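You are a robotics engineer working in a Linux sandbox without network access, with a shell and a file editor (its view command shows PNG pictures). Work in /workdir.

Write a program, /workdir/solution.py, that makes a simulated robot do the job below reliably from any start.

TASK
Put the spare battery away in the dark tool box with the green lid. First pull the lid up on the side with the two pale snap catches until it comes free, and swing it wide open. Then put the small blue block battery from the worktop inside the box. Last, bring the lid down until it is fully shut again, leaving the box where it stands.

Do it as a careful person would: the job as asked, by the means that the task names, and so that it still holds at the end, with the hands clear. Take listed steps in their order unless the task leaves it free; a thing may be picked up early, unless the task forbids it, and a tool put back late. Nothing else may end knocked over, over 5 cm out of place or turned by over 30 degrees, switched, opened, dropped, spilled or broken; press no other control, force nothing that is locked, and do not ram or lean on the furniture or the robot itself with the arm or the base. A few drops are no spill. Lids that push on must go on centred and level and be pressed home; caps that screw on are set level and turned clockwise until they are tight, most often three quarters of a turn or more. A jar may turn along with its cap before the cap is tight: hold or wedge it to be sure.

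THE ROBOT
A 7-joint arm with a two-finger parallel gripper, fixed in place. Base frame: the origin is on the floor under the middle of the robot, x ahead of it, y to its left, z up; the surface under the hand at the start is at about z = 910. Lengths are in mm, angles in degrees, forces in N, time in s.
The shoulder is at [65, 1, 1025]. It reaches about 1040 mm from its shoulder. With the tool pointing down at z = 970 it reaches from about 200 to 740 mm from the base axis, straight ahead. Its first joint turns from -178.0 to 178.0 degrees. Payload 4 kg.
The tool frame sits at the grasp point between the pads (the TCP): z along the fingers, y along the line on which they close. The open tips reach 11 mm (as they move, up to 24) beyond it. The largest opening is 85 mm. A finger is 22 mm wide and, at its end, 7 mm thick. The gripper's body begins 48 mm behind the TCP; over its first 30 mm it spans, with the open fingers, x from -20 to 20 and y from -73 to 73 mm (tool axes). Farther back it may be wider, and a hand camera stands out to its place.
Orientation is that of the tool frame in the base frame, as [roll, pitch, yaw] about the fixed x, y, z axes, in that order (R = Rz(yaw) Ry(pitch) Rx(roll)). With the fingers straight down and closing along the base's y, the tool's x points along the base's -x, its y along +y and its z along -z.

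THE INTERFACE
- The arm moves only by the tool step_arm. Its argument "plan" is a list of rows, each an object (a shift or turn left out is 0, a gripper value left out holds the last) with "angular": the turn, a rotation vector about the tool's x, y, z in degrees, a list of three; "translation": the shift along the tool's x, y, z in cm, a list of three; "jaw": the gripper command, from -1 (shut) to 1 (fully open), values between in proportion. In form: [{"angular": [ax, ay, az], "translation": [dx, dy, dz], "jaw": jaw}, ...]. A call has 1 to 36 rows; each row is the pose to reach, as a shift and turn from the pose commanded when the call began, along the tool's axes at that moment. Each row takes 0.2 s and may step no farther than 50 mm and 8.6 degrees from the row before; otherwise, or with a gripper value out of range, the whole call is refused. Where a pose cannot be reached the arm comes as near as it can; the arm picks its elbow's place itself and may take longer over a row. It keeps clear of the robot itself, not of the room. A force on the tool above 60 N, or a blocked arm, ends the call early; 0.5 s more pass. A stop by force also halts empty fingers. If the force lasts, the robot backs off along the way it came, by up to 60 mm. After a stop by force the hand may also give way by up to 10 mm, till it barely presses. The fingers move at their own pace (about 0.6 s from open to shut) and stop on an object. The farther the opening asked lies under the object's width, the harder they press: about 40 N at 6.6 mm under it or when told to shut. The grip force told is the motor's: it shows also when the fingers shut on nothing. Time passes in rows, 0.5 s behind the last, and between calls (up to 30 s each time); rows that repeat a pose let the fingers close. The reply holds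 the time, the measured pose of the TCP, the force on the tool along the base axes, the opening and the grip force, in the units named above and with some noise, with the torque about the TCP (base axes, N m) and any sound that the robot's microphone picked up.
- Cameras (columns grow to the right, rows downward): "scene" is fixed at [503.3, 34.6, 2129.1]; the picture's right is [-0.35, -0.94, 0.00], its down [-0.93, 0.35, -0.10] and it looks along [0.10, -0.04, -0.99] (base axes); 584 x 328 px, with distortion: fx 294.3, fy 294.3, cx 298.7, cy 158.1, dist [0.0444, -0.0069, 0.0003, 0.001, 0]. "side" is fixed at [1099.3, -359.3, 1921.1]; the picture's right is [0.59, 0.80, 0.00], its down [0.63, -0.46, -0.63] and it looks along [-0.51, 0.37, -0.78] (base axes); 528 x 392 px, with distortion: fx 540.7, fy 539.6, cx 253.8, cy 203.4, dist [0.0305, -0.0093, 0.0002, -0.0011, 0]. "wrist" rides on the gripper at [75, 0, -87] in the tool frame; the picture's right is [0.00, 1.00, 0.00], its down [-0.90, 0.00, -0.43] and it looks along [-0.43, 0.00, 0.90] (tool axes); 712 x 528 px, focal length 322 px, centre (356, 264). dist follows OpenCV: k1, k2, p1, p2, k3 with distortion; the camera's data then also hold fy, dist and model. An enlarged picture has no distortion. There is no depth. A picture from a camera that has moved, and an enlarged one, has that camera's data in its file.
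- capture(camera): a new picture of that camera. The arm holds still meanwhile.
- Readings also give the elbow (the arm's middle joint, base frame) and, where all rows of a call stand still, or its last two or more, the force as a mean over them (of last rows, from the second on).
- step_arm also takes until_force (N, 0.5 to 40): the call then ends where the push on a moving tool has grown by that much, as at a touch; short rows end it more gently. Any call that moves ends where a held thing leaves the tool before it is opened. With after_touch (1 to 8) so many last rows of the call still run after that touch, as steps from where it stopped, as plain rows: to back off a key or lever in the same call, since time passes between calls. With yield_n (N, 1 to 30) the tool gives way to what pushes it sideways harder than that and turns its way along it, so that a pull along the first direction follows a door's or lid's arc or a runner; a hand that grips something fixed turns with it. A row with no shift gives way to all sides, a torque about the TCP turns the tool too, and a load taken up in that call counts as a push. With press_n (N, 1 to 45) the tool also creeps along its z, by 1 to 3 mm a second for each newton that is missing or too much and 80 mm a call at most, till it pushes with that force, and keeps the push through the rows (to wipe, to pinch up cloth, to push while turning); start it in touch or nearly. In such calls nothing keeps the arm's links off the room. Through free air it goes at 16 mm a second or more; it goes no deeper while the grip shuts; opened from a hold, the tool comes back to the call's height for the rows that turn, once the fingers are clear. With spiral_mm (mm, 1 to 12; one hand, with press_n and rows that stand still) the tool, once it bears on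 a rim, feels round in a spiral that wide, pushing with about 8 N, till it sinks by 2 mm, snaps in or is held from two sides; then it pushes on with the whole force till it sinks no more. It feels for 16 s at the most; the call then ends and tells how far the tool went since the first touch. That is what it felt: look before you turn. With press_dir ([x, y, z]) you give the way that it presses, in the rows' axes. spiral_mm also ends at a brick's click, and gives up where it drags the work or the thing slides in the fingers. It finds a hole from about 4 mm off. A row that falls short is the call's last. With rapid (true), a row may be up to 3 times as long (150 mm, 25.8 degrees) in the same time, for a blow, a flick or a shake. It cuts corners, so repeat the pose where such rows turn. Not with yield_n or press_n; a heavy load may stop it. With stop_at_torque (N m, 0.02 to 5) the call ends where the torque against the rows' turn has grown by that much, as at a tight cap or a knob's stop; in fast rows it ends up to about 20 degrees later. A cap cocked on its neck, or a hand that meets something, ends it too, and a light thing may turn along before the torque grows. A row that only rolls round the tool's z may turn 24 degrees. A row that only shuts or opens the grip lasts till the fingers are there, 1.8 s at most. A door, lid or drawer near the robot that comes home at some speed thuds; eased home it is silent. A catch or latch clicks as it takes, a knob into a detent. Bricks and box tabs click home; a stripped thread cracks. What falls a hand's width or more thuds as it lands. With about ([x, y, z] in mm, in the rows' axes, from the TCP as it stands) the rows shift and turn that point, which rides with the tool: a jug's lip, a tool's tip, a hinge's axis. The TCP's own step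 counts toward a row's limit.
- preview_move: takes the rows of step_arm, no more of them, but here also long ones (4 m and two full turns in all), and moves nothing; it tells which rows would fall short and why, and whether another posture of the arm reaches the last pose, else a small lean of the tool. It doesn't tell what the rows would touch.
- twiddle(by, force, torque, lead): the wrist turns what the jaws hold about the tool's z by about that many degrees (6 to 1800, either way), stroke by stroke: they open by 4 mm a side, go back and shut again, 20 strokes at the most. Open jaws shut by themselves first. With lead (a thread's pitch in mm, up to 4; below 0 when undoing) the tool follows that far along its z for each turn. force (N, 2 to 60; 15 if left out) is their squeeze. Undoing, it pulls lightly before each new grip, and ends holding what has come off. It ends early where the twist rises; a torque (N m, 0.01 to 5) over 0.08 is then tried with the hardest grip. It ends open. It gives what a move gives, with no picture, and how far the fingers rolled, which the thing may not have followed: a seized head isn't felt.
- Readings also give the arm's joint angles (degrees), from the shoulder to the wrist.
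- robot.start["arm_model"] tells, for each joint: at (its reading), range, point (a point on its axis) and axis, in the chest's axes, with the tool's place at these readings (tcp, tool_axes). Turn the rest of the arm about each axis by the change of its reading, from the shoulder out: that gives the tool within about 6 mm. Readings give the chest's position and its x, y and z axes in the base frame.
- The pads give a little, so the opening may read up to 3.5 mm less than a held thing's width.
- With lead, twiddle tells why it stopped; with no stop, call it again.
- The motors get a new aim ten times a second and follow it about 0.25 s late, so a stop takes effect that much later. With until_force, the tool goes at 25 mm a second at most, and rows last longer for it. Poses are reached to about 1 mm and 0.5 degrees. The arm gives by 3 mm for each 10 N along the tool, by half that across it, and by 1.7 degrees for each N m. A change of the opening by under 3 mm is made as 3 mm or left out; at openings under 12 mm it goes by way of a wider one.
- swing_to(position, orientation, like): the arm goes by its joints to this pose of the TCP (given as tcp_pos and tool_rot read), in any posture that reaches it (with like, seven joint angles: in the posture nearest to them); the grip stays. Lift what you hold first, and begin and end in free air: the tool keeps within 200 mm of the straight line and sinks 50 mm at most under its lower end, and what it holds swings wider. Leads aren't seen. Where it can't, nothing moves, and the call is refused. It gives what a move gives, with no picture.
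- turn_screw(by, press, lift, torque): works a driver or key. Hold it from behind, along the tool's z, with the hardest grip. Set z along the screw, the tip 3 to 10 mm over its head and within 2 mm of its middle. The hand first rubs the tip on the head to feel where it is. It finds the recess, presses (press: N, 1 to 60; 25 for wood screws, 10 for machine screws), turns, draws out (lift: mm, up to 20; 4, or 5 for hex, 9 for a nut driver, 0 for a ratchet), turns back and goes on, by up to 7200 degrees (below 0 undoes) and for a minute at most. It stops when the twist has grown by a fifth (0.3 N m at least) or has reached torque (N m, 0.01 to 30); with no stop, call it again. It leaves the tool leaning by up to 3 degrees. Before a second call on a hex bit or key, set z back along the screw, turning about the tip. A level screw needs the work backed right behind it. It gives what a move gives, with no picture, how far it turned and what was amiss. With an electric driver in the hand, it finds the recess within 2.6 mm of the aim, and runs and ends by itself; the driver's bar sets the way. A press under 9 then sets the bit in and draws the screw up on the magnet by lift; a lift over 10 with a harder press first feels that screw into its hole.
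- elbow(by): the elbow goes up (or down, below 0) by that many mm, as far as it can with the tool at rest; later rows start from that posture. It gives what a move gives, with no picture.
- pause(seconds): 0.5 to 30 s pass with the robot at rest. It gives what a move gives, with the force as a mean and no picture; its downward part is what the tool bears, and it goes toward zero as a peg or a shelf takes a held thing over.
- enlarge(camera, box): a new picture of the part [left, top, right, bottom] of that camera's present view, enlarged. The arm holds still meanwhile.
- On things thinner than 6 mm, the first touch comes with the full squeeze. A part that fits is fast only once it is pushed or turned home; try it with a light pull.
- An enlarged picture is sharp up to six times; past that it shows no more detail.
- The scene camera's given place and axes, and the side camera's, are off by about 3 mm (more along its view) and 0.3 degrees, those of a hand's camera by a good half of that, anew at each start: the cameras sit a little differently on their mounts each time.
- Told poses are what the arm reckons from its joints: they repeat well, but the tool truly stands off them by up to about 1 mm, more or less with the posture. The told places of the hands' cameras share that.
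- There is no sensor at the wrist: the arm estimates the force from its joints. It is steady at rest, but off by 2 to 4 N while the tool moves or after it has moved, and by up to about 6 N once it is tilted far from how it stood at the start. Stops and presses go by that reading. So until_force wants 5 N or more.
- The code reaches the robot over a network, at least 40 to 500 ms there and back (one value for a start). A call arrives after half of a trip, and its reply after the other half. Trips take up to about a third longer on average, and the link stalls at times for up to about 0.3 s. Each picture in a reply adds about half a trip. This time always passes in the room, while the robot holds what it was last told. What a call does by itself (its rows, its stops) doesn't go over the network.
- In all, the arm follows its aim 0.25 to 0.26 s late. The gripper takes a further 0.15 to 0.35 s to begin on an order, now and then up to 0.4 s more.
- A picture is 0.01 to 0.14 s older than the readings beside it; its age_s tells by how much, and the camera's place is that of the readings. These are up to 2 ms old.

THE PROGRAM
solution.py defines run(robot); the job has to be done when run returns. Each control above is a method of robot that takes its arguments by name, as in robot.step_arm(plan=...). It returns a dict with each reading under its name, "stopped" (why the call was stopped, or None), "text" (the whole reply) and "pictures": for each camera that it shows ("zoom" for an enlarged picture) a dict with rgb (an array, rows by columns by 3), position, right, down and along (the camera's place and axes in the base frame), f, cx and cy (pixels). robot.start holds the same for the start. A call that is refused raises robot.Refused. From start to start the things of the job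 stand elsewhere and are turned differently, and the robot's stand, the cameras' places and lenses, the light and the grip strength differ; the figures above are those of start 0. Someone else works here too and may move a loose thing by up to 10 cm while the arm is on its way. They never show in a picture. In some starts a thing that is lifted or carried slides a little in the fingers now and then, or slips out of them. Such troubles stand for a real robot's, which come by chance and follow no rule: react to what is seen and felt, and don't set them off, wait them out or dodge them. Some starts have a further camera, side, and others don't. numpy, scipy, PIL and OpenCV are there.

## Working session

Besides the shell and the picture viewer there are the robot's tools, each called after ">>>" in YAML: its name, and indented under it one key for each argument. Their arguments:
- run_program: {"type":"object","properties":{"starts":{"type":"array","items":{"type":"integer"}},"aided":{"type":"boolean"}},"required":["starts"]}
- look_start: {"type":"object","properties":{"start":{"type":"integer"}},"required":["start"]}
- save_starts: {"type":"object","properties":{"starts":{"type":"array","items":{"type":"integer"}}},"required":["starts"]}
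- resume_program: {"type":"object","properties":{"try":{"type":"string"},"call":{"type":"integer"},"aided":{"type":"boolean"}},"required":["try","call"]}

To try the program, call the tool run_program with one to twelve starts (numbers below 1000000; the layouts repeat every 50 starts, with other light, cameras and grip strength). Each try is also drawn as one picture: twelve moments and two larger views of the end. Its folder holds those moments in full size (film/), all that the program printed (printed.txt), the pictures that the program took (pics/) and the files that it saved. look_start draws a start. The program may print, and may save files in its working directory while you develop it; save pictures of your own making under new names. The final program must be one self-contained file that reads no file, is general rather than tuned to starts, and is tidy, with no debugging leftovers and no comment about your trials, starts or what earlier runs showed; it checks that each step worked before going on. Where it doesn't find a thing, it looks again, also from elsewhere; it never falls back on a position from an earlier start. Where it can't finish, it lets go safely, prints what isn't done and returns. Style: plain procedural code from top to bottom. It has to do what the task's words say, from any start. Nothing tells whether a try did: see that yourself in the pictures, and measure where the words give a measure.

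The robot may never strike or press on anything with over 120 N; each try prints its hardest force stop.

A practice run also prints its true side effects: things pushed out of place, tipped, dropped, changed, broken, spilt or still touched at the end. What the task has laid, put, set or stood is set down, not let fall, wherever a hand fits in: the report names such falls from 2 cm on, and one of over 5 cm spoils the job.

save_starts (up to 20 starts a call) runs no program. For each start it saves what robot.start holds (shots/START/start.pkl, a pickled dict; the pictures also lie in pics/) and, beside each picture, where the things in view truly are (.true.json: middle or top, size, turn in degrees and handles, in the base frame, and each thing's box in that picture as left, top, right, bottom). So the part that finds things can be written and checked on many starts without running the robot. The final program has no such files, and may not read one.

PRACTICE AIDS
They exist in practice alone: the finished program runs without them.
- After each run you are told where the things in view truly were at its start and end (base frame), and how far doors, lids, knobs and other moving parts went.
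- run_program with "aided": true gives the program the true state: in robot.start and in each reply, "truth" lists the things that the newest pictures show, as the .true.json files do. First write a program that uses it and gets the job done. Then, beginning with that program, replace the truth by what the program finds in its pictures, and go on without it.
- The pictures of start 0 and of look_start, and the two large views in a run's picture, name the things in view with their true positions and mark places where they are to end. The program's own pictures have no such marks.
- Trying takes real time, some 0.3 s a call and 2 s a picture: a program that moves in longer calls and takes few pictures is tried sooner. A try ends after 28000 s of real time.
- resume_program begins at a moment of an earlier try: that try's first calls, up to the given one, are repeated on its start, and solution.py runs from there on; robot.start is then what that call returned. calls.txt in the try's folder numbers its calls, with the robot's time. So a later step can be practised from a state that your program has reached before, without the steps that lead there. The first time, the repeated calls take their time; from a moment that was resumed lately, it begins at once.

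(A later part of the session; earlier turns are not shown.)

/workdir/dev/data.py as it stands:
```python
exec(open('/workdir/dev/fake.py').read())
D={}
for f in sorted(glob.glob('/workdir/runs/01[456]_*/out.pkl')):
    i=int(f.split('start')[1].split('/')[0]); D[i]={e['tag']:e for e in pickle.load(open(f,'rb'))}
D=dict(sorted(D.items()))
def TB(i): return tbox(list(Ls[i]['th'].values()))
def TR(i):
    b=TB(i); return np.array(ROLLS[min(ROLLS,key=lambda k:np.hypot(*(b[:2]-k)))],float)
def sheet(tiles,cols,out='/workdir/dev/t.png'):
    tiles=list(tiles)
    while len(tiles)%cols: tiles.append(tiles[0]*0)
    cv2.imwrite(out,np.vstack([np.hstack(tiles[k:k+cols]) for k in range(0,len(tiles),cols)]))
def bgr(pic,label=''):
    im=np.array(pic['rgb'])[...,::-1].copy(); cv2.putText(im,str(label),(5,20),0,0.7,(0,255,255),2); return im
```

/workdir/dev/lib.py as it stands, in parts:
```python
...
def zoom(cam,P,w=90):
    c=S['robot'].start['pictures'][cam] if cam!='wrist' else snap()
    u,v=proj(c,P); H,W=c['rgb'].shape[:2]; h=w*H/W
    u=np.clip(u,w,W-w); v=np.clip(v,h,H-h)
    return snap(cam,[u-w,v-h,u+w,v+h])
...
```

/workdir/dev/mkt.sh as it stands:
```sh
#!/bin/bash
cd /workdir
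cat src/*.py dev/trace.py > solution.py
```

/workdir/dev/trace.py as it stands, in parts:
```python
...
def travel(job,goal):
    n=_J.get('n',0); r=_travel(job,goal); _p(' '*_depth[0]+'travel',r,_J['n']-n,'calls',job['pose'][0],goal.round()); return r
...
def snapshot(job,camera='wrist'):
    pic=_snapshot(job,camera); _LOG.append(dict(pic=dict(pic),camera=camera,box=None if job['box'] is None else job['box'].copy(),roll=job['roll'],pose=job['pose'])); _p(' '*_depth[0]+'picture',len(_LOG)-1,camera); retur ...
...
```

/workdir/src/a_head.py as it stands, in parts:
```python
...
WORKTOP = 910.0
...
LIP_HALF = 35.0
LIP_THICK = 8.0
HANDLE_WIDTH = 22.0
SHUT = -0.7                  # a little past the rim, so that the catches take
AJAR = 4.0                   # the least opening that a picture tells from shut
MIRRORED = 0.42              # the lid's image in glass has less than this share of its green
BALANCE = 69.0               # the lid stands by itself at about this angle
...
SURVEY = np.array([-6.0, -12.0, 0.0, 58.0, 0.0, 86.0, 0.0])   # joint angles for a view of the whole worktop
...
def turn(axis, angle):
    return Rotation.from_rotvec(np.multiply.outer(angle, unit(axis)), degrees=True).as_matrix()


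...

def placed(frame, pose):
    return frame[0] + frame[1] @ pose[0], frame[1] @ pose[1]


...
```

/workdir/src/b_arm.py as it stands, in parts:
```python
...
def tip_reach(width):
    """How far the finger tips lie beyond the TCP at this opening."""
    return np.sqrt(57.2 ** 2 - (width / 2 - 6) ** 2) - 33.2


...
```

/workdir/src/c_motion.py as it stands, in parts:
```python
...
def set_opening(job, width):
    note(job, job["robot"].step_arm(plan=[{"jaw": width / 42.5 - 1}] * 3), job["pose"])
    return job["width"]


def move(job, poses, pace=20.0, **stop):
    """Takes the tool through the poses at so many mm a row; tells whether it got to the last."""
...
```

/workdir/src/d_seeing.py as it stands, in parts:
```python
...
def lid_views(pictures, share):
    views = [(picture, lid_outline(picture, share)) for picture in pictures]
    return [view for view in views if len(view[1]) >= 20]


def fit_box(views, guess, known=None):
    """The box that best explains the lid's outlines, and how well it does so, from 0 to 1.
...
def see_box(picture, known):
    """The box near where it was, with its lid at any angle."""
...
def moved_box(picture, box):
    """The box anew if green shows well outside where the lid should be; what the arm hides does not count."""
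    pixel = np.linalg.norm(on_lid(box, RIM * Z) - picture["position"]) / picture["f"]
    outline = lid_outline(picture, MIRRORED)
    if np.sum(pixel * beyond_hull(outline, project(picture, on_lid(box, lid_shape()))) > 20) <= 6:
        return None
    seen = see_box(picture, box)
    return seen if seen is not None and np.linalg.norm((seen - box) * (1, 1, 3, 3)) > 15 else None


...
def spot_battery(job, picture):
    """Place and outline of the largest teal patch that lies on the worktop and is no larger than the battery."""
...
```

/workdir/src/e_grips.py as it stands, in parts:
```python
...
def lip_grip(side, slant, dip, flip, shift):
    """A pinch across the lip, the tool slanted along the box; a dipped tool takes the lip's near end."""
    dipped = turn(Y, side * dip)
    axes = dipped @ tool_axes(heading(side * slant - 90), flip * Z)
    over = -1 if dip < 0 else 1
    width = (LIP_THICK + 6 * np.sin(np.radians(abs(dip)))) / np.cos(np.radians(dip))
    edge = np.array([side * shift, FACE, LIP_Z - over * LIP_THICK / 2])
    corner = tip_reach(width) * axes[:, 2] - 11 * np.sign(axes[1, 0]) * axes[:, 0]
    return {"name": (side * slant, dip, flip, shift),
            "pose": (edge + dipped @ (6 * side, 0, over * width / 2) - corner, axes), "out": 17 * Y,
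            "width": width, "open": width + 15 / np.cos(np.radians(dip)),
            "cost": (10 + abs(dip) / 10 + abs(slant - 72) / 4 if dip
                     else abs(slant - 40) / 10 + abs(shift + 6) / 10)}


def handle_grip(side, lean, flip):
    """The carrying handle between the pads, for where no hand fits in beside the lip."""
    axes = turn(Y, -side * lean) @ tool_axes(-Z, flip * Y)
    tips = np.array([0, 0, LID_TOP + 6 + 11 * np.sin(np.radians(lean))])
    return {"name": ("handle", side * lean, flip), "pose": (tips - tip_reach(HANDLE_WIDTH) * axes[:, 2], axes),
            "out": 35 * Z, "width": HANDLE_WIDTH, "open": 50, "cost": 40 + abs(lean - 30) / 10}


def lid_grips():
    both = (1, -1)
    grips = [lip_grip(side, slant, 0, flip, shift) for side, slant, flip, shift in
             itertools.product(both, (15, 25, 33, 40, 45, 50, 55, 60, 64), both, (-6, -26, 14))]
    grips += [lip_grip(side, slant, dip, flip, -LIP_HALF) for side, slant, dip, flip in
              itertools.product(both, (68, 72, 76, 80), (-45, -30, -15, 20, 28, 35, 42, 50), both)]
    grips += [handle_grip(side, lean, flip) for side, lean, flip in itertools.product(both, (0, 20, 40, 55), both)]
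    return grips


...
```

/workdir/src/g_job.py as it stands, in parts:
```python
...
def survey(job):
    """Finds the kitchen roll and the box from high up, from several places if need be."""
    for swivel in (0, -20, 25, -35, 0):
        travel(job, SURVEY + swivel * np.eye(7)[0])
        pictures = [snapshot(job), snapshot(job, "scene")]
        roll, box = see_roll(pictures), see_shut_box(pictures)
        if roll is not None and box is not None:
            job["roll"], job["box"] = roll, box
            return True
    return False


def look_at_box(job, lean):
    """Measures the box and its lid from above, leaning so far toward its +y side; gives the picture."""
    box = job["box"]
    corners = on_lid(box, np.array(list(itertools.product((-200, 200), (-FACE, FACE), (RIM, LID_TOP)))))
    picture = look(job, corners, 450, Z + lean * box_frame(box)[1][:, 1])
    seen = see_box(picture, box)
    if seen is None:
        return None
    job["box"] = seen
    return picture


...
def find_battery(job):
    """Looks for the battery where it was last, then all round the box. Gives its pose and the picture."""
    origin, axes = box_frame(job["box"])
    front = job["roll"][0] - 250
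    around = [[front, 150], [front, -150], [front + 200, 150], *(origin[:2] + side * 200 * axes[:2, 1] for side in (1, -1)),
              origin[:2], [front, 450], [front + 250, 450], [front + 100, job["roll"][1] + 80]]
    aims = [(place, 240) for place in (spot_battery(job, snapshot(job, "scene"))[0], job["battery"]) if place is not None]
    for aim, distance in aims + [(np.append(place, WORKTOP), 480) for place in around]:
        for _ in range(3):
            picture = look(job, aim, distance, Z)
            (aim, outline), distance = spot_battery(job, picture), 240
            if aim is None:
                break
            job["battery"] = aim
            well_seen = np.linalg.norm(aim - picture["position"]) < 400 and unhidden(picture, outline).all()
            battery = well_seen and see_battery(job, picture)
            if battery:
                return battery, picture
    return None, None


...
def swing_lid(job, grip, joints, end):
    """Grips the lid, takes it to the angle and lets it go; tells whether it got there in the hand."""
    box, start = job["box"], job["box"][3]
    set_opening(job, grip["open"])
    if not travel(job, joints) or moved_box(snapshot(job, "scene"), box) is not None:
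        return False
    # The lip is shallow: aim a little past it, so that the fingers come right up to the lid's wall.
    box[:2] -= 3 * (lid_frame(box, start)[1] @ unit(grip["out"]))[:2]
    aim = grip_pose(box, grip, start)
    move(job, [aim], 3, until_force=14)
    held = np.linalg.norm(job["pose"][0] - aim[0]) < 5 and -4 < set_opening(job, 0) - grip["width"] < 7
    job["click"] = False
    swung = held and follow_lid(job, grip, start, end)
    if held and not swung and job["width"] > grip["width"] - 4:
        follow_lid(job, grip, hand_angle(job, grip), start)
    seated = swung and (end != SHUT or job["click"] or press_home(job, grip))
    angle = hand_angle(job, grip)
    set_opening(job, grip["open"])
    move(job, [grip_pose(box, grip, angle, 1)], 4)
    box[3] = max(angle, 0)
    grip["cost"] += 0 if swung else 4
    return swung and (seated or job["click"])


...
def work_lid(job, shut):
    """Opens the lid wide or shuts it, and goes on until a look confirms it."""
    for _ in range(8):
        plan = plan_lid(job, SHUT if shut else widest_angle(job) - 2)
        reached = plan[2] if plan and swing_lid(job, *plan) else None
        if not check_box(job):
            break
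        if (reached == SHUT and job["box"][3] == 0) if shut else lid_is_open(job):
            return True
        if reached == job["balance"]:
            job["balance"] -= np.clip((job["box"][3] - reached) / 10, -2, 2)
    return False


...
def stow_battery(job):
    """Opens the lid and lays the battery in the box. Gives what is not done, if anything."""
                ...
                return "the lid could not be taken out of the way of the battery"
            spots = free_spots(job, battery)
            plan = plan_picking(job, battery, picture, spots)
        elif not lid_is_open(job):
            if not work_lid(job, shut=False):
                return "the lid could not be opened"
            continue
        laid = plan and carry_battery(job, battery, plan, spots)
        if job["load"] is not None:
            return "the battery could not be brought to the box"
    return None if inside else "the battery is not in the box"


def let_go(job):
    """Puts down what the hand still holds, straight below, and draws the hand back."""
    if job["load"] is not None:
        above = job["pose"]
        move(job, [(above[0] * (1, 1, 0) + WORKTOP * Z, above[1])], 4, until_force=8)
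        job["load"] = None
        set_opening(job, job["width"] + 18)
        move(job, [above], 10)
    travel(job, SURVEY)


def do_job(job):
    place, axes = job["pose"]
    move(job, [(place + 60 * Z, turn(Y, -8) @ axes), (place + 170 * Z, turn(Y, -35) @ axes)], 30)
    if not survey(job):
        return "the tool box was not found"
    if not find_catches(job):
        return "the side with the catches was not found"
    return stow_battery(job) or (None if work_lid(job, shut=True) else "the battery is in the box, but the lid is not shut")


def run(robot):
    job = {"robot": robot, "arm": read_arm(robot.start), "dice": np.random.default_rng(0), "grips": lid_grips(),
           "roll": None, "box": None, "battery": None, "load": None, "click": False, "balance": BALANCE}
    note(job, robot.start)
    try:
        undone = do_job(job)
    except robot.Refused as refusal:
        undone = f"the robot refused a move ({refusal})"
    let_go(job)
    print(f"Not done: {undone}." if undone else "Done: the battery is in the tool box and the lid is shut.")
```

```bash
cd /workdir && cat > dev/avg.py <<'EOF'
import glob,re,pickle
exec(''.join(open(f).read() for f in sorted(glob.glob('/workdir/src/*.py'))))
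np.set_printoptions(precision=1,suppress=True,linewidth=200)
E={k:[] for k in ('last','mean','joint','mean+s','first')}
for d in sorted(glob.glob('/workdir/runs/02[0-5]_start*')):
    try: T=open(d+'/trace.txt').read().split('\n')
    except: continue
    k=[i for i,l in enumerate(T) if l.startswith('find_catches')][0]
    m=re.search(r'TRUE lid \S+ box \[(\S+), (\S+), \S+\] (\S+)',T[k]); tb=np.array([float(x) for x in m.groups()])
    pics=[int(l.split()[1]) for l in T[:k] if l.strip().startswith('picture')]
    L=pickle.load(open(d+'/out.pkl','rb'))
    s=[l for l in T[:k] if l.startswith('see_shut_box')][-1]
    box=np.array([float(x) for x in re.search(r'-> \[(.*?)\]',s).group(1).split()])
    close=[L[i]['pic'] for i in pics if L[i]['box'] is not None]
    est=[see_box(p,box) for p in close]; est=[e for e in est if e is not None]
    j=max((fit_box(lid_views(close,sh),box) for sh in (0,MIRRORED)),key=lambda f:f[1])[0]
    R=turn(Z,tb[2])[:2,:2]
    def err(b): return np.append((b[:2]-tb[:2])@R,(b[2]-tb[2]+90)%180-90)
    r={'last':err(est[-1]),'first':err(est[0]),'mean':err(np.mean(est,0)),'joint':err(j),'mean+s':err(np.mean(est+[box],0))}
    for k in r: E[k].append(r[k])
    print(d[-11:],len(est),[err(e)[:2] for e in est],'surv',err(box)[:2],'joint',r['joint'])
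for k in E: print(k,np.sqrt(np.mean(np.square(E[k]),0)).round(2),np.abs(E[k]).max(0))
EOF
python3 dev/avg.py | sed 's/array//g'
```

```text
/020_start0 2 [([-0. , -3.6]), ([-1.1, -3.6])] surv [-3.4 -2.1] joint [-0.4 -3.6  0.2]
/021_start1 3 [([-1.1,  0.9]), ([-0.3, -0.6]), ([-1.1,  1. ])] surv [-0.1  0.8] joint [-1.   0.9  0.6]
021_start12 3 [([ 2.2, -3.4]), ([-2., -0.]), ([-0.9,  0.8])] surv [-2.1 -3. ] joint [-0.6 -0.  -0.3]
021_start18 3 [([-0.4, -1.2]), ([-3. , -2.9]), ([ 0.3, -0.3])] surv [-3.  -3.2] joint [-0.5 -0.9  0.2]
/021_start2 3 [([ 1.6, -1. ]), ([0.5, 1. ]), ([ 2.7, -1.9])] surv [ 0.4 -0. ] joint [ 1.5 -1.3 -0.3]
/021_start4 1 [([ 0.5, -3.6])] surv [ 0.9 -1.5] joint [ 0.5 -3.6  0. ]
/021_start7 1 [([-1.5, -1.8])] surv [ 1.2 -0.7] joint [-1.5 -1.8 -0.2]
/023_start1 3 [([-0.8,  1. ]), ([-0.2, -0.3]), ([-1.2,  1.2])] surv [-0.2  0.9] joint [-1.   1.   0.6]
023_start10 1 [([ 1.7, -3.2])] surv [ 2.5 -2.7] joint [ 1.7 -3.2  0.1]
023_start11 1 [([ 0.9, -1.3])] surv [-0.2 -0.3] joint [ 0.9 -1.3  0.4]
023_start17 1 [([-2.8,  3.2])] surv [-0.1  2.7] joint [-2.8  3.2  0.1]
023_start22 2 [([1.1, 2.5]), ([2.4, 0.8])] surv [3.3 2.6] joint [ 1.9  1.6 -0.6]
023_start25 3 [([ 0.4, -1.4]), ([-0.5,  2.5]), ([1. , 3.2])] surv [-2.5  1.3] joint [ 0.2  2.2 -0. ]
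023_start26 1 [([-0.1, -1.3])] surv [-0.1  0.8] joint [-0.1 -1.3  0.4]
/023_start9 1 [([-1.8, -2.6])] surv [-1.7  0. ] joint [-1.8 -2.6 -0.3]
024_start13 1 [([1.7, 3.2])] surv [ 1.1 -3.5] joint [ 1.7  3.2 -0.3]
024_start14 3 [([ 0.3, -0.4]), ([1.7, 1. ]), ([ 0.5, -0.1])] surv [0.4 1.2] joint [ 0.6 -0.   0. ]
024_start15 2 [([1.2, 1.8]), ([2.9, 0. ])] surv [3.2 1.2] joint [ 2.2  1.6 -0.1]
024_start16 4 [([-1.4, -1.9]), ([ 0.6, -4.1]), ([-0.4, -1.5]), ([-0.9, -0.7])] surv [-0.7 -2.8] joint [-0.6 -2.   0.4]
/024_start3 6 [([-2.2, -1.1]), ([ 1.8, -2.1]), ([-2.2, -0.9]), ([-2.1, -1.4]), ([ 1.2, -2.2]), ([-2. , -1.2])] surv [ 1.3 -2.8] joint [-0.5 -1.3 -0.4]
/024_start5 2 [([-0.4,  2.1]), ([-0.4, -3.1])] surv [-0.4 -1.6] joint [-0.4  1.6 -0.2]
/024_start6 3 [([-0.4,  2.5]), ([-0.6,  3.2]), ([-0.4,  1.9])] surv [3. 4.] joint [-0.4  2.8 -0.3]
/024_start8 3 [([-1.5,  0.6]), ([-2. ,  0.5]), ([-1.4,  0.7])] surv [0.2 1.9] joint [-1.6  0.6  0.5]
025_start19 5 [([ 3.4, -3.9]), ([0.5, 1.2]), ([ 0.2, -3.1]), ([ 3.1, -2.3]), ([3. , 1.1])] surv [-2.2 -1.1] joint [ 2.4 -2.1  0.2]
025_start20 3 [([-0.6,  4.2]), ([ 2.5, -0.2]), ([-4.8,  4.1])] surv [2.  2.4] joint [-0.1  4.  -0.1]
025_start21 6 [([ 2.5, -3.7]), ([1.1, 5.2]), ([ 2.1, -4. ]), ([ 2.6, -3.5]), ([1.6, 4.3]), ([ 3.8, -4.3])] surv [-1.  -1.1] joint [ 2.4 -3.5  0.4]
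025_start23 1 [([-0.2,  3.9])] surv [2.7 0.1] joint [-0.2  3.9  0.1]
025_start24 3 [([-3. ,  0.7]), ([2.1, 1. ]), ([-3.2,  0.8])] surv [-3.1  3.6] joint [-3.   0.7  0.3]
025_start27 1 [([-2.8,  3.3])] surv [-1.8  0.7] joint [-2.8  3.3 -0.6]
025_start28 3 [([ 1.7, -2.8]), ([-1.1, -1.2]), ([ 1.4, -2.9])] surv [ 1.3 -1.3] joint [-0.3 -2.7  0.3]
025_start29 3 [([0.3, 0.5]), ([ 0., -1.]), ([0.1, 0.5])] surv [-0.3 -0.6] joint [0.2 0.3 0. ]
/025_start3 5 [([-2.3, -1.2]), ([ 2. , -2.1]), ([-2.4, -1.2]), ([-2.3, -1.4]), ([ 1.1, -2.1])] surv [ 1.2 -2.9] joint [-0.1 -1.5 -0.4]
last [2.  2.4 0.3] [4.8 4.3 0.6]
mean [1.4 2.1 0.3] [2.8 3.9 0.6]
joint [1.4 2.3 0.3] [3.  4.  0.6]
mean+s [1.2 1.7 0.3] [2.4 3.1 0.6]
first [1.6 2.5 0.3] [3.4 4.2 0.6]
```

```bash
cd /workdir && ls -lt dev | head -60 | awk '{print $6,$7,$8,$9,$5}' | tr '\n' ';'; echo; for f in e1 e2 e3 e4 e5 e6; do echo "--- $f"; head -c 1500 dev/$f.py; done; ls runs | head -40 | tr '\n' ' '
```

```text
    ;Dec 27 07:34 avg.py 1476;Dec 27 07:01 t.png 1040011;Dec 27 07:00 tr.sh 609;Dec 27 06:47 trace.py 2947;Dec 27 06:47 aid.py 2489;Dec 27 06:46 bt.py 1281;Dec 27 06:46 b.png 448726;Dec 27 06:46 a.png 947849;Dec 27 06:41 s1.py 472;Dec 27 06:40 vb.py 834;Dec 27 06:24 rt.py 1622;Dec 27 06:15 ptest.py 1049;Dec 27 06:15 vis.py 1047;Dec 27 06:14 gr.py 554;Dec 27 06:01 mkt.sh 64;Dec 27 05:57 bat.py 682;Dec 27 05:57 bundle2.py 1165;Dec 27 05:55 bundle.py 1876;Dec 27 05:54 cs.py 671;Dec 27 05:48 cal.py 839;Dec 27 05:48 shape.py 1750;Dec 27 05:47 t2.png 3355835;Dec 27 05:46 show.py 304;Dec 27 05:46 data.py 736;Dec 27 05:45 g2.py 563;Dec 27 05:36 g1.py 819;Dec 27 05:31 why2.py 1048;Dec 27 05:31 why.py 2394;Dec 27 05:31 cover.py 949;Dec 27 05:28 fake.py 1659;Dec 27 05:16 f1.py 1690;Dec 27 05:16 mk.sh 72;Dec 27 05:03 top.py 1559;Dec 27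 04:58 wire.py 1644;Dec 27 04:53 e6.py 1051;Dec 27 04:52 lib.py 4379;Dec 27 04:52 plan0.py 862;Dec 27 04:50 feas.py 5125;Dec 27 04:50 layouts.pkl 23049;Dec 27 04:50 offs.py 1157;Dec 27 04:48 rect.py 1124;Dec 27 04:47 grid.py 979;Dec 27 04:46 e5.py 582;Dec 27 04:46 ns.py 630;Dec 27 04:41 e4.py 1038;Dec 27 04:40 e3.py 635;Dec 27 04:39 ov.py 1088;Dec 27 04:38 e2.py 1017;Dec 27 04:37 kin.py 1651;Dec 27 04:36 mont.py 564;Dec 27 04:36 e1.py 916;Dec 27 04:33 m_side0.png 3097853;Dec 27 04:33 m_scene1.png 4176575;Dec 27 04:33 m_scene0.png 4062009;Dec 27 04:33 summ.py 689;
--- e1
def run(robot):
    init(robot)
    c,u,n=truebox(robot.start)
    print(c,u,n)
    B=lambda a,b,z: c+a*u+b*n+z*UP
    def look(eye,tgt):
        R=frame(tgt-eye,xhint=UP if abs(unit(tgt-eye)[2])<0.9 else [-1,0,0])
        R=R@rot([0,1,0],25.4)
        return eye-R@np.array([75,0,-87]),R
    go([(S['p']+UP*100,S['R'])])
    sg=np.sign(u[0])
    for eye,tgt in [(B(0,330,1200),B(0,100,1040)),(B(-sg*250,230,1180),B(0,100,1040)),(B(0,110,1350),B(0,100,1040)),(B(-sg*400,110,1150),B(0,100,1040)),(B(-sg*200,0,1400),B(0,0,1040))]:
        p,R=look(eye,tgt)
        try:
            go([(np.array([*S['p'][:2],max(S['p'][2],1200)]),S['R'])])
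            swing(np.array([*p[:2],max(p[2],1200)]),R)
            go([(p,R)])
        except robot.Refused as e:
            print('refused',e); continue
        zoom('wrist',B(0,100,1040),80)
        zoom('side',S['p']-S['R'][:,2]*80,90)
    print(S['r']['text'])
    dump()
--- e2
def run(robot):
    init(robot)
    c,u,n=truebox(robot.start)
    B=lambda a,b,z: c+a*u+b*n+z*UP
    def look(eye,tgt,xh,off=0):
        R=frame(tgt-eye,xhint=xh)
        R=R@rot([0,1,0],25.4+off)
        return eye-R@np.array([75,0,-87]),R
    go([(S['p']+UP*100,S['R'])])
    for eye,tgt,xh in [(B(-40,125,1270),B(0,100,1040),[-1,0,0]),(B(-120,0,1330),B(-120,0,1040),[-1,0,0]),(B(-60,-115,1270),B(-60,-100,1040),[-1,0,0])]:
        p,R=look(eye,tgt,xh)
        go([(np.array([*S['p'][:2],max(S['p'][2],1200)]),S['R']),(np.array([*p[:2],max(p[2],1200)]),R),(p,R)])
        zoom('wrist',tgt,90)
    p,R=look(B(-350,150,1250),B(0,100,1040),[0,0,1])
    go([(B(-300,200,1250),S['R'])])
    go([(S['p'],S['R']@rot([0,0,1],-90)),(S['p'],S['R']@rot([0,0,1],-179))])
    go([(p,R)])
    zoom('wrist',B(0,100,1040),60)
    p,R=look(B(-350,160,1060),B(0,100,1040),[0,0,1],-15)
    go([(p,R)])
    zoom('wrist',B(0,100,1040),60)
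    zoom('side',S['p']-S['R'][:,2]*80,90)
    zoom('scene',S['p']-S['R'][:,2]*80,90)
    dump()
--- e3
def run(robot):
    init(robot)
    c,u,n=truebox(robot.start)
    B=lambda a,b,z: c+a*u+b*n+z*UP
    go([(S['p']+UP*60,S['R'])],jaw=-1)
    R=frame(-n,yhint=UP)
    if R[0,0]>0: R=R@rot([0,0,1],180)
    R=frame(-n,xhint=UP)
    tip=lambda P: P-R[:,2]*24
    swing(tip(B(0,170,1150)),R)
    go([(tip(B(0,130,1015)),R)],hold=2)
    zoom('side',B(0,104,1040),50)
    go([(tip(B(0,90,1015)),R)],until_force=6,mm=2)
    print('touch at',(S['p']-c)@n)
    go([(S['p']+n*1,R)],hold=3)
    zoom('side',B(0,104,1040),50)
    for k in range(14):
        go([(S['p']+UP*2.5,R)],hold=2)
        lid()
    zoom('side',B(0,104,1040),50)
    dump()
--- e4
def run(robot):
    init(robot)
    c,u,n=truebox(robot.start)
    B=lambda a,b,z: c+a*u+b*n+z*UP
    def Lp(a,b,z,th):
        d=rot(u,th)@(B(a,b,z)-B(0,-106,1034)); return B(0,-106,1034)+d
    print(Lp(0,104,1034,30)-c)
    go([(S['p']+UP*60,S['R'])],jaw=-1)
    R=frame(-n,xhint=UP)@rot([0,1,0],2)
    tip=lambda P: P-R[:,2]*24+R[:,0]*-11
    swing(tip(B(0,170,1160)),R)
    go([(tip(B(0,130,1028)),R),(tip(B(0,104.5,1028)),R)],hold=2)
    go([(tip(Lp(0,104.5,1036,t)),R) for t in np.arange(0,10.1,1)],hold=2); lid()
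    go([(S['p']+n*20,R)],hold=5); lid()
    robot.pause(seconds=2); lid()
    go([(tip(B(0,130,1028)),R),(tip(B(0,104.5,1028)),R)],hold=2)
    go([(tip(Lp(0,104.5,1036,t)),R) for t in np.arange(0,10.1,1)],hold=2); lid()
    go([(tip(Lp(0,85,1034,10)),R)],hold=2,mm=5); lid()
    for a,b in ((10,30),(30,45),(45,60),(60,75),(75,90)):
        go([(tip(Lp(0,85,1034,t)),R) for t in np.arange(a,b+.1,3)],hold=2); lid()
        go([(tip(Lp(0,85,1034,b-4)),R)],hold=5); lid()
        zoom('side',B(0,0,1100),120)
    dump()
--- e5
def run(robot):
    init(robot)
    cam=robot.start['pictures']['side']
    p=np.array([520,50,1250.])
    d=unit(p-np.array([80,0,0])-cam['position'])
    z=unit(np.array([1,0,0])-d*d[0])
    R=frame(z,xhint=-d)
    swing(p,R)
    for j in (1,-0.55):
        go([(p,R)],jaw=j,hold=3)
        zoom('side',p-z*110,62)
    R=R@rot([0,0,1],90)
    go([(p,R)],hold=3)
    zoom('side',p-z*110,62)
    R=R@rot([0,0,1],-180)
    go([(p,R@rot([0,0,1],90)),(p,R)],hold=3)
    zoom('side',p-z*110,62)
    for j in (-0.8,-0.7,-0.6,-0.5,-0.3,0,0.5):
        go([(p,R)],jaw=j,hold=3)
    dump()
--- e6
def run(robot):
    init(robot); A=arm_model(robot.start)
    c,u,n=truebox(robot.start); M=np.stack([u,n,UP],1); roll=np.array([680,-410])
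    p,R=grip(52,0,1)
    def at(th,back=0):
        T=rot([1,0,0],th); return c+M@(HINGE+T@(p+np.array([0,back,0])-HINGE)),M@T@R
    pre=(at(0,60)[0]+UP*80-at(0)[1][:,2]*60,at(0)[1])
    ths=[0,0]+list(np.arange(0,106,7.5))
    q0=best_q(A,[pre,at(0,60)]+[at(t) for t in ths[2:]],c,M,roll,ths)
    go([(S['p']+UP*60,S['R'])],jaw=jw(20))
    swing(*pre,like=q0)
    go([at(0,60),at(0,15)]); go([at(0,0.5)],mm=4,hold=1)
    go([at(0,0.5)],jaw=-1,hold=2)
    zoom('side',c+M@[0,104,1040],40)
    last=0
    for th in (3,30,45,50,55,60,65,70,75,80,85,90):
        go([at(t,0.5) for t in np.linspace(last,th,2+(th-last)//4)[1:]],jaw=-1,hold=1); last=th
        lid()
        if th>=45:
            go([at(th,0.5)],jaw=jw(17),hold=6); lid()
            go([at(th,0.5)],jaw=-1,hold=2)
    go([at(90,0.5)],jaw=jw(17),hold=1)
    go([at(90,30)])
    for k in range(4): lid()
    go([at(90,30)],hold=5); lid()
    dump()
002_start1 004_start9 005_start9 006_start9 007_start9 008_start9 009_start9 010_start21 011_start26 012_start17 012_start22 012_start26 012_start29 013_start10 013_start17 013_start26 013_start28 013_start4 014_start0 014_start1 014_start10 014_start11 014_start2 014_start3 014_start4 014_start5 014_start6 014_start7 014_start8 014_start9 015_start12 015_start13 015_start14 015_start15 015_start16 015_start17 015_start18 015_start19 015_start20 015_start21 
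```

```bash
cd /workdir && cat shots/18/pics/*scene*.true.json 2>/dev/null | head -c 2500; ls shots/18 shots/18/pics; cat dev/fake.py | head -60; cat dev/ptest.py
```

```text
{"time_s": 0.0, "things": [{"name": "tool box lid", "centre": [824.0, -172.0, 1077.0], "handles": [[847.0, -276.0, 1040.0]], "moves": "turns", "axis": [-0.98, -0.21, 0.0], "pivot": [802.0, -67.0, 1034.0], "now": -0.0, "shut_open": [0.0, 105.0], "box": [241, 161, 408, 257]}, {"name": "new battery", "centre": [605.0, 12.0, 918.0], "size": [49.0, 26.0, 17.0], "yaw": -95.0, "tilt": 0, "foot_top_z": [910.0, 927.0], "box": [261, 129, 275, 146]}, {"name": "tool box", "centre": [824.0, -171.0, 971.0], "size": [400.0, 208.0, 123.0], "yaw": 12.0, "tilt": 0, "foot_top_z": [910.0, 1033.0], "box": [248, 244, 398, 259]}, {"name": "roasting trivet", "centre": [745.0, 200.0, 922.0], "size": [182.0, 348.0, 27.0], "yaw": -90.0, "tilt": 0, "foot_top_z": [909.0, 936.0], "box": [268, 53, 390, 137]}]}shots/18:
pics
start.pkl

shots/18/pics:
000_scene.json
000_scene.png
000_scene.true.json
000_side.json
000_side.png
000_side.true.json
000_wrist.json
000_wrist.png
000_wrist.true.json
import pickle,time,sys,glob
for f in sorted(glob.glob('/workdir/src/*.py')): exec(compile(open(f).read(),f,'exec'))
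exec(open('/workdir/dev/aid.py').read())
Ls=pickle.load(open('/workdir/dev/layouts.pkl','rb'))
class Fake:
    class Refused(Exception): pass
    def __init__(s,i):
        s.start=pickle.load(open(f'/workdir/shots/{i}/start.pkl','rb')); s.start['truth']=list(Ls[i]['th'].values())
        s.arm=read_arm(s.start); s.q=np.array(s.start['joint angles']); s.w=85.; s.aim=measured(s.start); s.swings=0; s.len=0
    def reply(s,text=''):
        p,R,_,_=forward(s.arm,s.q[None])
        with warnings.catch_warnings():
            warnings.simplefilter('ignore'); e=Rotation.from_matrix(R[0]).as_euler('xyz',degrees=True)
        return {'tcp_pos':p[0].tolist(),'tool_rot':e.tolist(),'joint angles':s.q.tolist(),'width':s.w,'stopped':None,'text':text,'gripper_force':0,'wrist_force':[0,0,0],'ft_torque':[0,0,0]}
    def step_arm(s,plan,**kw):
        p0,R0=s.aim; text=''
        for row in plan:
            s.aim=p0+R0@np.array(row.get('translation',[0,0,0]))*10,R0@Rotation.from_rotvec(row.get('angular',[0,0,0]),degrees=True).as_matrix()
            q,ok=inverse(s.arm,s.aim,s.q[None],10); s.q=q[0]
            if not ok[0]: text='out of reach'
            if 'jaw' in row: s.w=42.5*(1+row['jaw'])
        r=s.reply(text)
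        if text: s.aim=measured(r)
        return r
    def swing_to(s,position,orientation,like):
        s.len+=np.abs(s.q-like)@JOINT_LEVERS; s.q=np.array(like); s.swings+=1; r=s.reply(); s.aim=measured(r); return r
    def pause(s,seconds): return s.reply()
    def capture(s,camera): return {'pictures':{camera:{}}}
exec(open('/workdir/dev/data.py').read())
np.set_printoptions(precision=1,suppress=True,linewidth=200)
def berr(b,t,mod=180):
    if b is None: return None
    return np.r_[(b-t)[:2]@box_frame(t)[1][:2,:2],(b[2]-t[2]+mod/2)%mod-mod/2,b[3]-t[3]].round(1)
for i in D:
    t0=time.time(); d=D[i]; t=TB(i); sv=[d['survey']['pic'],d['survey']['scene']]
    r=see_roll(sv); t1=time.time()
    b=see_shut_box(sv); t2=time.time()
    out=[i,'roll',None if r is None else r-TR(i),'box',berr(b,t)]
    for tag in('front','back'):
        f=see_box(d[tag]['pic'],t+[5,-4,1,0]); out+=[tag,berr(f,t),None if f is None else catch_votes(d[tag]['pic'],f)]
    t3=time.time()
    job={'roll':TR(i)}; tb=Ls[i]['th']['new battery']; 
    bt=see_battery(job,d['battery']['pic']); t4=time.time()
    out+=['bat',None if bt is None else (bt['foot']-[*tb['centre'][:2],910],round((bt['yaw']-tb['yaw']+90)%180-90),bt['size'][2])]
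    for p in sv:
        s=spot_battery(job,p)[0]; out+=[None if s is None else round(np.linalg.norm(s[:2]-tb['centre'][:2]))]
    print(*out)
```

```bash
cd /workdir && ls runs/002_start1/pics runs/004_start9/pics runs/005_start9/pics | tr '\n' ' '; cat dev/feas.py | head -80; cat dev/cover.py
```

```text
runs/002_start1/pics: 000_scene.json 000_scene.png 000_side.json 000_side.png 000_wrist.json 000_wrist.png  runs/004_start9/pics: 000_scene.json 000_scene.png 000_side.json 000_side.png 000_wrist.json 000_wrist.png 001_zoom.json 001_zoom.png 002_zoom.json 002_zoom.png 003_zoom.json 003_zoom.png  runs/005_start9/pics: 000_scene.json 000_scene.png 000_side.json 000_side.png 000_wrist.json 000_wrist.png 006_wrist.json 006_wrist.png 007_zoom.json 007_zoom.png 008_zoom.json 008_zoom.png 020_wrist.json 020_wrist.png 021_zoom.json 021_zoom.png 022_zoom.json 022_zoom.png import sys; sys.path.insert(0,'/workdir/dev')
from lib import *
import itertools
def arm_model(start):
    m=start['arm_model']; C=np.array(start['chest axes']).T; o=np.array(start['chest position'])
    ax=np.array(m['axis'])@C.T
    return dict(at=np.array(m['at']),rng=np.array(m['range']),pt=np.array(m['point'])@C.T+o,ax=ax/np.linalg.norm(ax,axis=1)[:,None],tcp=C@np.array(m['tcp'])+o,R=C@np.array(m['tool_axes']).T)
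def fk(A,q):
    N=len(q); R=np.tile(np.eye(3),(N,1,1)); t=np.zeros((N,3)); P=[];X=[]
    for i in range(7):
        P.append(R@A['pt'][i]+t); X.append(R@A['ax'][i])
        R=R@Rot.from_rotvec(np.radians(q[:,i:i+1]-A['at'][i])*A['ax'][i]).as_matrix()
        t=P[-1]-R@A['pt'][i]
    return R@A['tcp']+t,R@A['R'],np.stack(P,1),np.stack(X,1)
def ik(A,p,R,q,it=40):
    for k in range(it):
        a,B,P,X=fk(A,q)
        e=np.concatenate([p-a,200*Rot.from_matrix(R@B.transpose(0,2,1)).as_rotvec()],1)
        err=np.linalg.norm(e,axis=1)
        if err.max()<0.3: break
        J=np.concatenate([np.cross(X,a[:,None]-P),200*X],2)
        dq=np.degrees(J@np.linalg.solve(J.transpose(0,2,1)@J+100*np.eye(6),e[...,None]))[...,0]
        dq*=np.minimum(1,20/np.abs(dq).max(1,keepdims=True).clip(1e-9))
        q=np.clip(q+dq,A['rng'][:,0],A['rng'][:,1])
    return q,err
def blk(x,y,z,st=12):
    g=[np.linspace(a,b,max(2,int(np.ceil((b-a)/st))+1)) for a,b in (x,y,z)]
    P=np.stack(np.meshgrid(*g,indexing='ij'),-1).reshape(-1,3)
    return P[((P==P.min(0))|(P==P.max(0))).sum(1)>=2]
def hand(w):
    h=w/2; P=[]
    for s in (1,-1):
        f=np.vstack([blk((-13.5,13.5),(h,h+27),(-30,-12)),blk((-17.5,17.5),(0,h+12),(-80,-24)),blk((-13,13),(40,65),(-75,-55)),blk((-13,13),(30,52),(-55,-35))]); f[:,1]*=s; P.append(f)
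    P+=[blk((-20,20),(-42,42),(-100,-66)),blk((-54,-31),(-15,15),(-118,-82)),blk((65,97),(-13,13),(-114,-82)),blk((32,78),(-47,47),(-164,-137))]
    a=np.radians(np.arange(0,360,30))
    P+=[np.stack([38*np.cos(a),38*np.sin(a),0*a+z],1) for z in range(-100,-241,-20)]
    return np.vstack(P)
def sdbox(P,lo,hi):
    d=np.maximum(np.array(lo)-P,P-np.array(hi)); return np.linalg.norm(d.clip(0),axis=-1)+d.max(-1).clip(max=0)
def sdcyl(P,c,r,top):
    d=np.stack([np.linalg.norm(P[...,:2]-c,axis=-1)-r,P[...,2]-top],-1); return np.linalg.norm(d.clip(0),axis=-1)+d.max(-1).clip(max=0)
HINGE=np.array([0,-106,1034.])
def room(P,roll):
    return np.minimum.reduce([sdcyl(P,roll,60,1156),sdcyl(P,roll,14,1240),P[...,1]-(roll[1]-125),roll[0]+320-P[...,0],sdbox(P,(roll[0]-350,-999,0),(2000,2000,915))])
def boxd(P,c,M,th):
    Q=(P-c)@M; L=(Q-HINGE)@rot([1,0,0],th)+HINGE
    return np.minimum.reduce([sdbox(Q,(-200,-104,910),(200,104,1033)),sdbox(L,(-200,-104,1034),(200,104,1060)),sdbox(L,(-196,-99,1034),(196,99,1086)),sdbox(L,(-72,-12,1034),(72,12,1114)),sdbox(L*[0,1,1]+np.abs(L)*[1,0,0],(98,100,1005),(142,110,1062))])
def grip(psi,phi,cam,beta=0):
    s=np.sign(psi) or 1
    R=frame([np.sin(np.radians(psi)),-np.cos(np.radians(psi)),0],yhint=[0,0,cam])
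    R=rot([1,0,0],beta)@rot([0,1,0],s*phi)@R
    corners=np.array([[11,0,24],[-11,0,24]])@R.T; k=corners[:,1].argmin()
    a=0 if phi==0 else -s*28
    return np.array([a,104,1040])-corners[k],R
if __name__=='__main__':
    Ls=pickle.load(open('dev/layouts.pkl','rb')); Hd=hand(20)
    rs=np.random.RandomState(0)
    for i in range(30):
        A=arm_model(pickle.load(open(f'shots/{i}/start.pkl','rb')))
        c,u,n=truebox({'truth':list(Ls[i]['th'].values())}); M=np.stack([u,n,UP],1); roll=np.array([680,-460])+Ls[i]['off']
        res={}
        for phi in (0,15,30,45):
            C=[]
            for psi,cam in itertools.product((-78,-72,-65,-60,-50,-40,-20,0,20,40,50,60,65,72,78),(1,-1)):
                if phi and abs(psi)<60: continue
                p,R=grip(psi,phi,cam); path=[];cl=1e9
                for th in np.arange(0,106,7.5):
                    T=rot([1,0,0],th); pp=c+M@(HINGE+T@(p-HINGE)); RR=M@T@R; path.append((pp,RR))
                    P=Hd@RR.T+pp; cl=min(cl,room(P,roll).min()-8,boxd(P,c,M,th).min())
                if cl>2: C.append((psi,cam,cl,path))
            if not C: res[phi]=[]; continue
            K=24
            q=np.tile(np.array([0,40,0,80,0,0,0.]),(len(C)*K,1))+rs.uniform(-1,1,(len(C)*K,7))*[60,20,80,30,170,90,170]
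            ok=np.ones(len(q),bool)
            for j in range(15):
                pp=np.repeat([x[3][j][0] for x in C],K,0); RR=np.repeat([x[3][j][1] for x in C],K,0)
                q1,err=ik(A,pp,RR,q,60 if j==0 else 8)
                ok&=(err<1)&((q1-A['rng'][:,0]).min(1)>3)&((A['rng'][:,1]-q1).min(1)>3)
                if j: ok&=np.abs(q1-q).max(1)<25
                q=q1; _,_,P,_=fk(A,q)
import pickle,time,sys
for f in ('a_head','b_arm','e_grips'): exec(open(f'/workdir/src/{f}.py').read())
np.set_printoptions(precision=0,suppress=True,linewidth=200)
Ls=pickle.load(open('dev/layouts.pkl','rb'))
def tbox(th):
    H=np.array(th['tool box lid']['handles'][0]); piv=np.array(th['tool box lid']['pivot']); n=H-piv
    return np.array([*th['tool box']['centre'][:2],np.degrees(np.arctan2(n[1],n[0]))-90,th['tool box lid']['now']])
if __name__=='__main__':
  for i in map(int,sys.argv[1:]):
    s=pickle.load(open(f'shots/{i}/start.pkl','rb'))
    job=dict(arm=read_arm(s),joints=SURVEY,dice=np.random.default_rng(0),box=tbox(Ls[i]['th']),roll=np.array([680,-460])+Ls[i]['off'],clutter=938)
    t=time.time(); o=[]
    W=widest_angle(job)-2
    for a,b in ((0,W),(0,70),(70,W)):
        r=plan_swing(job,a,b); o.append(r and (round(float(r[0])),r[1]['name']))
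    print(i,Ls[i]['th']['tool box']['yaw'],W,o,round(time.time()-t),flush=True)
```

```bash
cd /workdir && ls runs/*/pics/*zoom.png | head -40 | tr '\n' ' '; python3 - <<'EOF'
import cv2,glob,numpy as np
fs=sorted(glob.glob('/workdir/runs/00[2-5]*/pics/*zoom.png'))[:6]
T=[]
for f in fs:
    im=cv2.imread(f); im=cv2.resize(im,(500,500)); cv2.putText(im,f[14:],(5,20),0,0.45,(0,255,255),1); T.append(im)
while len(T)%3: T.append(T[0]*0)
cv2.imwrite('/workdir/dev/t.png',np.vstack([np.hstack(T[k:k+3]) for k in range(0,len(T),3)]))
EOF
```

```text
runs/004_start9/pics/001_zoom.png runs/004_start9/pics/002_zoom.png runs/004_start9/pics/003_zoom.png runs/005_start9/pics/007_zoom.png runs/005_start9/pics/008_zoom.png runs/005_start9/pics/021_zoom.png runs/005_start9/pics/022_zoom.png runs/006_start9/pics/004_zoom.png runs/006_start9/pics/007_zoom.png runs/006_start9/pics/011_zoom.png runs/006_start9/pics/017_zoom.png runs/006_start9/pics/020_zoom.png runs/006_start9/pics/021_zoom.png runs/006_start9/pics/022_zoom.png runs/007_start9/pics/005_zoom.png runs/007_start9/pics/009_zoom.png runs/007_start9/pics/038_zoom.png runs/008_start9/pics/021_zoom.png runs/008_start9/pics/026_zoom.png runs/008_start9/pics/031_zoom.png runs/008_start9/pics/036_zoom.png runs/008_start9/pics/041_zoom.png runs/009_start9/pics/004_zoom.png runs/009_start9/pics/006_zoom.png runs/009_start9/pics/009_zoom.png runs/009_start9/pics/012_zoom.png runs/011_start26/pics/008_zoom.png 
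```

View /workdir/dev/t.png

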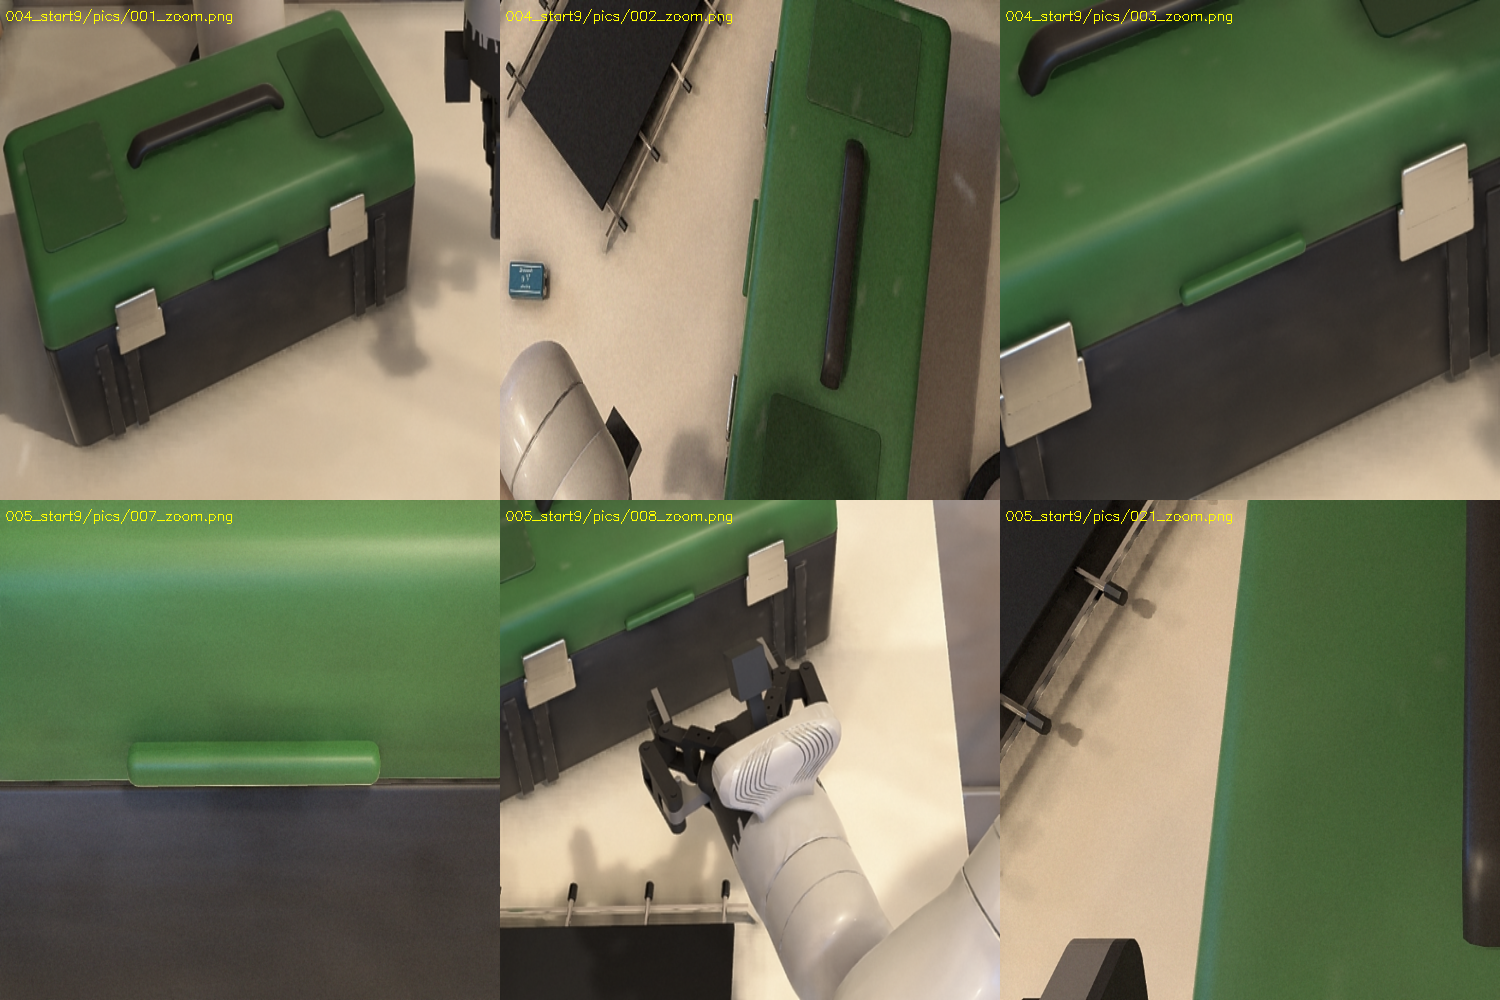

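```bash
cd /workdir && cp -r src src_bak1 && python3 - <<'EOF'
import re
def sub(f,a,b):
    s=open(f).read(); assert s.count(a)==1,(f,a,s.count(a)); open(f,'w').write(s.replace(a,b))
G='src/g_job.py'; E='src/e_grips.py'
sub(G,'''            job["roll"], job["box"] = roll, box
''','''            job["roll"], job["box"], job["fits"] = roll, box, [box]
''')
sub(G,'''    """Measures the box and its lid from above, leaning so far toward its +y side; gives the picture."""''',
'''    """Measures the box and its lid from above, leaning so far toward its +y side; gives the picture.

    The fits that agree since the box was last touched are averaged.
    """''')
sub(G,'''    job["box"] = seen
    return picture
''','''    job["fits"] = [fit for fit in job["fits"] if box_change(fit, seen) < 12] + [seen]
    job["box"] = np.mean(job["fits"], axis=0)
    return picture
''')
sub(G,'''    job["click"] = False
''','''    job["click"], job["fits"] = False, []
''')
sub(G,'''        if reached == job["balance"]:
            job["balance"] -= np.clip((job["box"][3] - reached) / 10, -2, 2)
''','''        if reached is None:
            look_at_box(job, 0)
        elif reached == job["balance"]:
            job["balance"] -= np.clip((job["box"][3] - reached) / 10, -2, 2)
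''')
sub(G,'''    if job["load"] is not None:
        above = job["pose"]
        move(job, [(above[0] * (1, 1, 0) + WORKTOP * Z, above[1])], 4, until_force=8)
        job["load"] = None
        set_opening(job, job["width"] + 18)
        move(job, [above], 10)
    travel(job, SURVEY)
''','''    above = job["pose"]
    if job["load"] is not None:
        move(job, [(above[0] * (1, 1, 0) + WORKTOP * Z, above[1])], 4, until_force=8)
        job["load"] = None
    set_opening(job, min(job["width"] + 18, 85))
    move(job, [above], 10)
    travel(job, SURVEY)
''')
sub(G,'''    return stow_battery(job) or (None if work_lid(job, shut=True) else "the battery is in the box, but the lid is not shut")
''','''    undone = stow_battery(job)
    if undone:
        return undone
    return None if work_lid(job, shut=True) else "the battery is in the box, but the lid is not shut"
''')
sub(G,'''def do_job(job):
''','''def do_job(job):
    """Does the steps in their order. Gives what is not done, if anything."""
''')
sub(G,'''"roll": None, "box": None, "battery": None, "load": None, "click": False, "balance": BALANCE}''',
'''"roll": None, "box": None, "fits": [], "battery": None, "load": None, "click": False, "balance": BALANCE}''')
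sub(G,'''    around = [[front, 150], [front, -150], [front + 200, 150], *(origin[:2] + side * 200 * axes[:2, 1] for side in (1, -1)),
              origin[:2], [front, 450], [front + 250, 450], [front + 100, job["roll"][1] + 80]]
    aims = [(place, 240) for place in (spot_battery(job, snapshot(job, "scene"))[0], job["battery"]) if place is not None]
''','''    around = [[front, 150], [front, -150], [front + 200, 150],
              *(origin[:2] + across * axes[:2, 1] for across in (200, -200, 0)),
              [front, 450], [front + 250, 450], [front + 100, job["roll"][1] + 80]]
    likely = spot_battery(job, snapshot(job, "scene"))[0], job["battery"]
    aims = [(place, 240) for place in likely if place is not None]
''')
sub('src/a_head.py','''def placed(frame, pose):''','''def box_change(one, other):
    """About how far the ends of box and lid lie apart in two fits."""
    return np.linalg.norm((one - other) * (1, 1, 3, 3))


def placed(frame, pose):''')
sub('src/d_seeing.py','np.linalg.norm((seen - box) * (1, 1, 3, 3)) > 15','box_change(seen, box) > 15')
sub('src/a_head.py','''LIP_THICK = 8.0
''','''LIP_THICK = 8.0
LIP_BITE = 8.0               # how far the finger tips reach past the lip's end
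''')
sub(E,'LIP_THICK + 6 * np.sin','LIP_THICK + LIP_BITE * np.sin')
sub(E,'''    return {"name": (side * slant, dip, flip, shift),
            "pose": (edge + dipped @ (6 * side, 0, over * width / 2) - corner, axes), "out": 17 * Y,''',
'''    return {"pose": (edge + dipped @ (LIP_BITE * side, 0, over * width / 2) - corner, axes), "out": 17 * Y,''')
sub(E,'''    return {"name": ("handle", side * lean, flip), "pose": (tips - tip_reach(HANDLE_WIDTH) * axes[:, 2], axes),
            "out": 35 * Z, "width"''','''    return {"pose": (tips - tip_reach(HANDLE_WIDTH) * axes[:, 2], axes), "out": 35 * Z,
            "width"''')
sub(E,'''def lid_grips():
''','''def lid_grips():
    """All ways to hold the lid: the tool's pose and way out in the lid frame, the widths, and a cost."""
''')
EOF
cat >> dev/trace.py <<'EOF'
_lg,_hg=lip_grip,handle_grip
def lip_grip(side,slant,dip,flip,shift): return dict(_lg(side,slant,dip,flip,shift),name=(side*slant,dip,flip,shift))
def handle_grip(side,lean,flip): return dict(_hg(side,lean,flip),name=('handle',side*lean,flip))
EOF
awk 'length>120 {print FILENAME":"FNR": "length}' src/*.py; bash dev/mkt.sh; python3 -c "import solution" ; rm -f trace.txt
```

```text
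src/c_motion.py:89: 126
src/d_seeing.py:122: 121
src/d_seeing.py:248: 122
```

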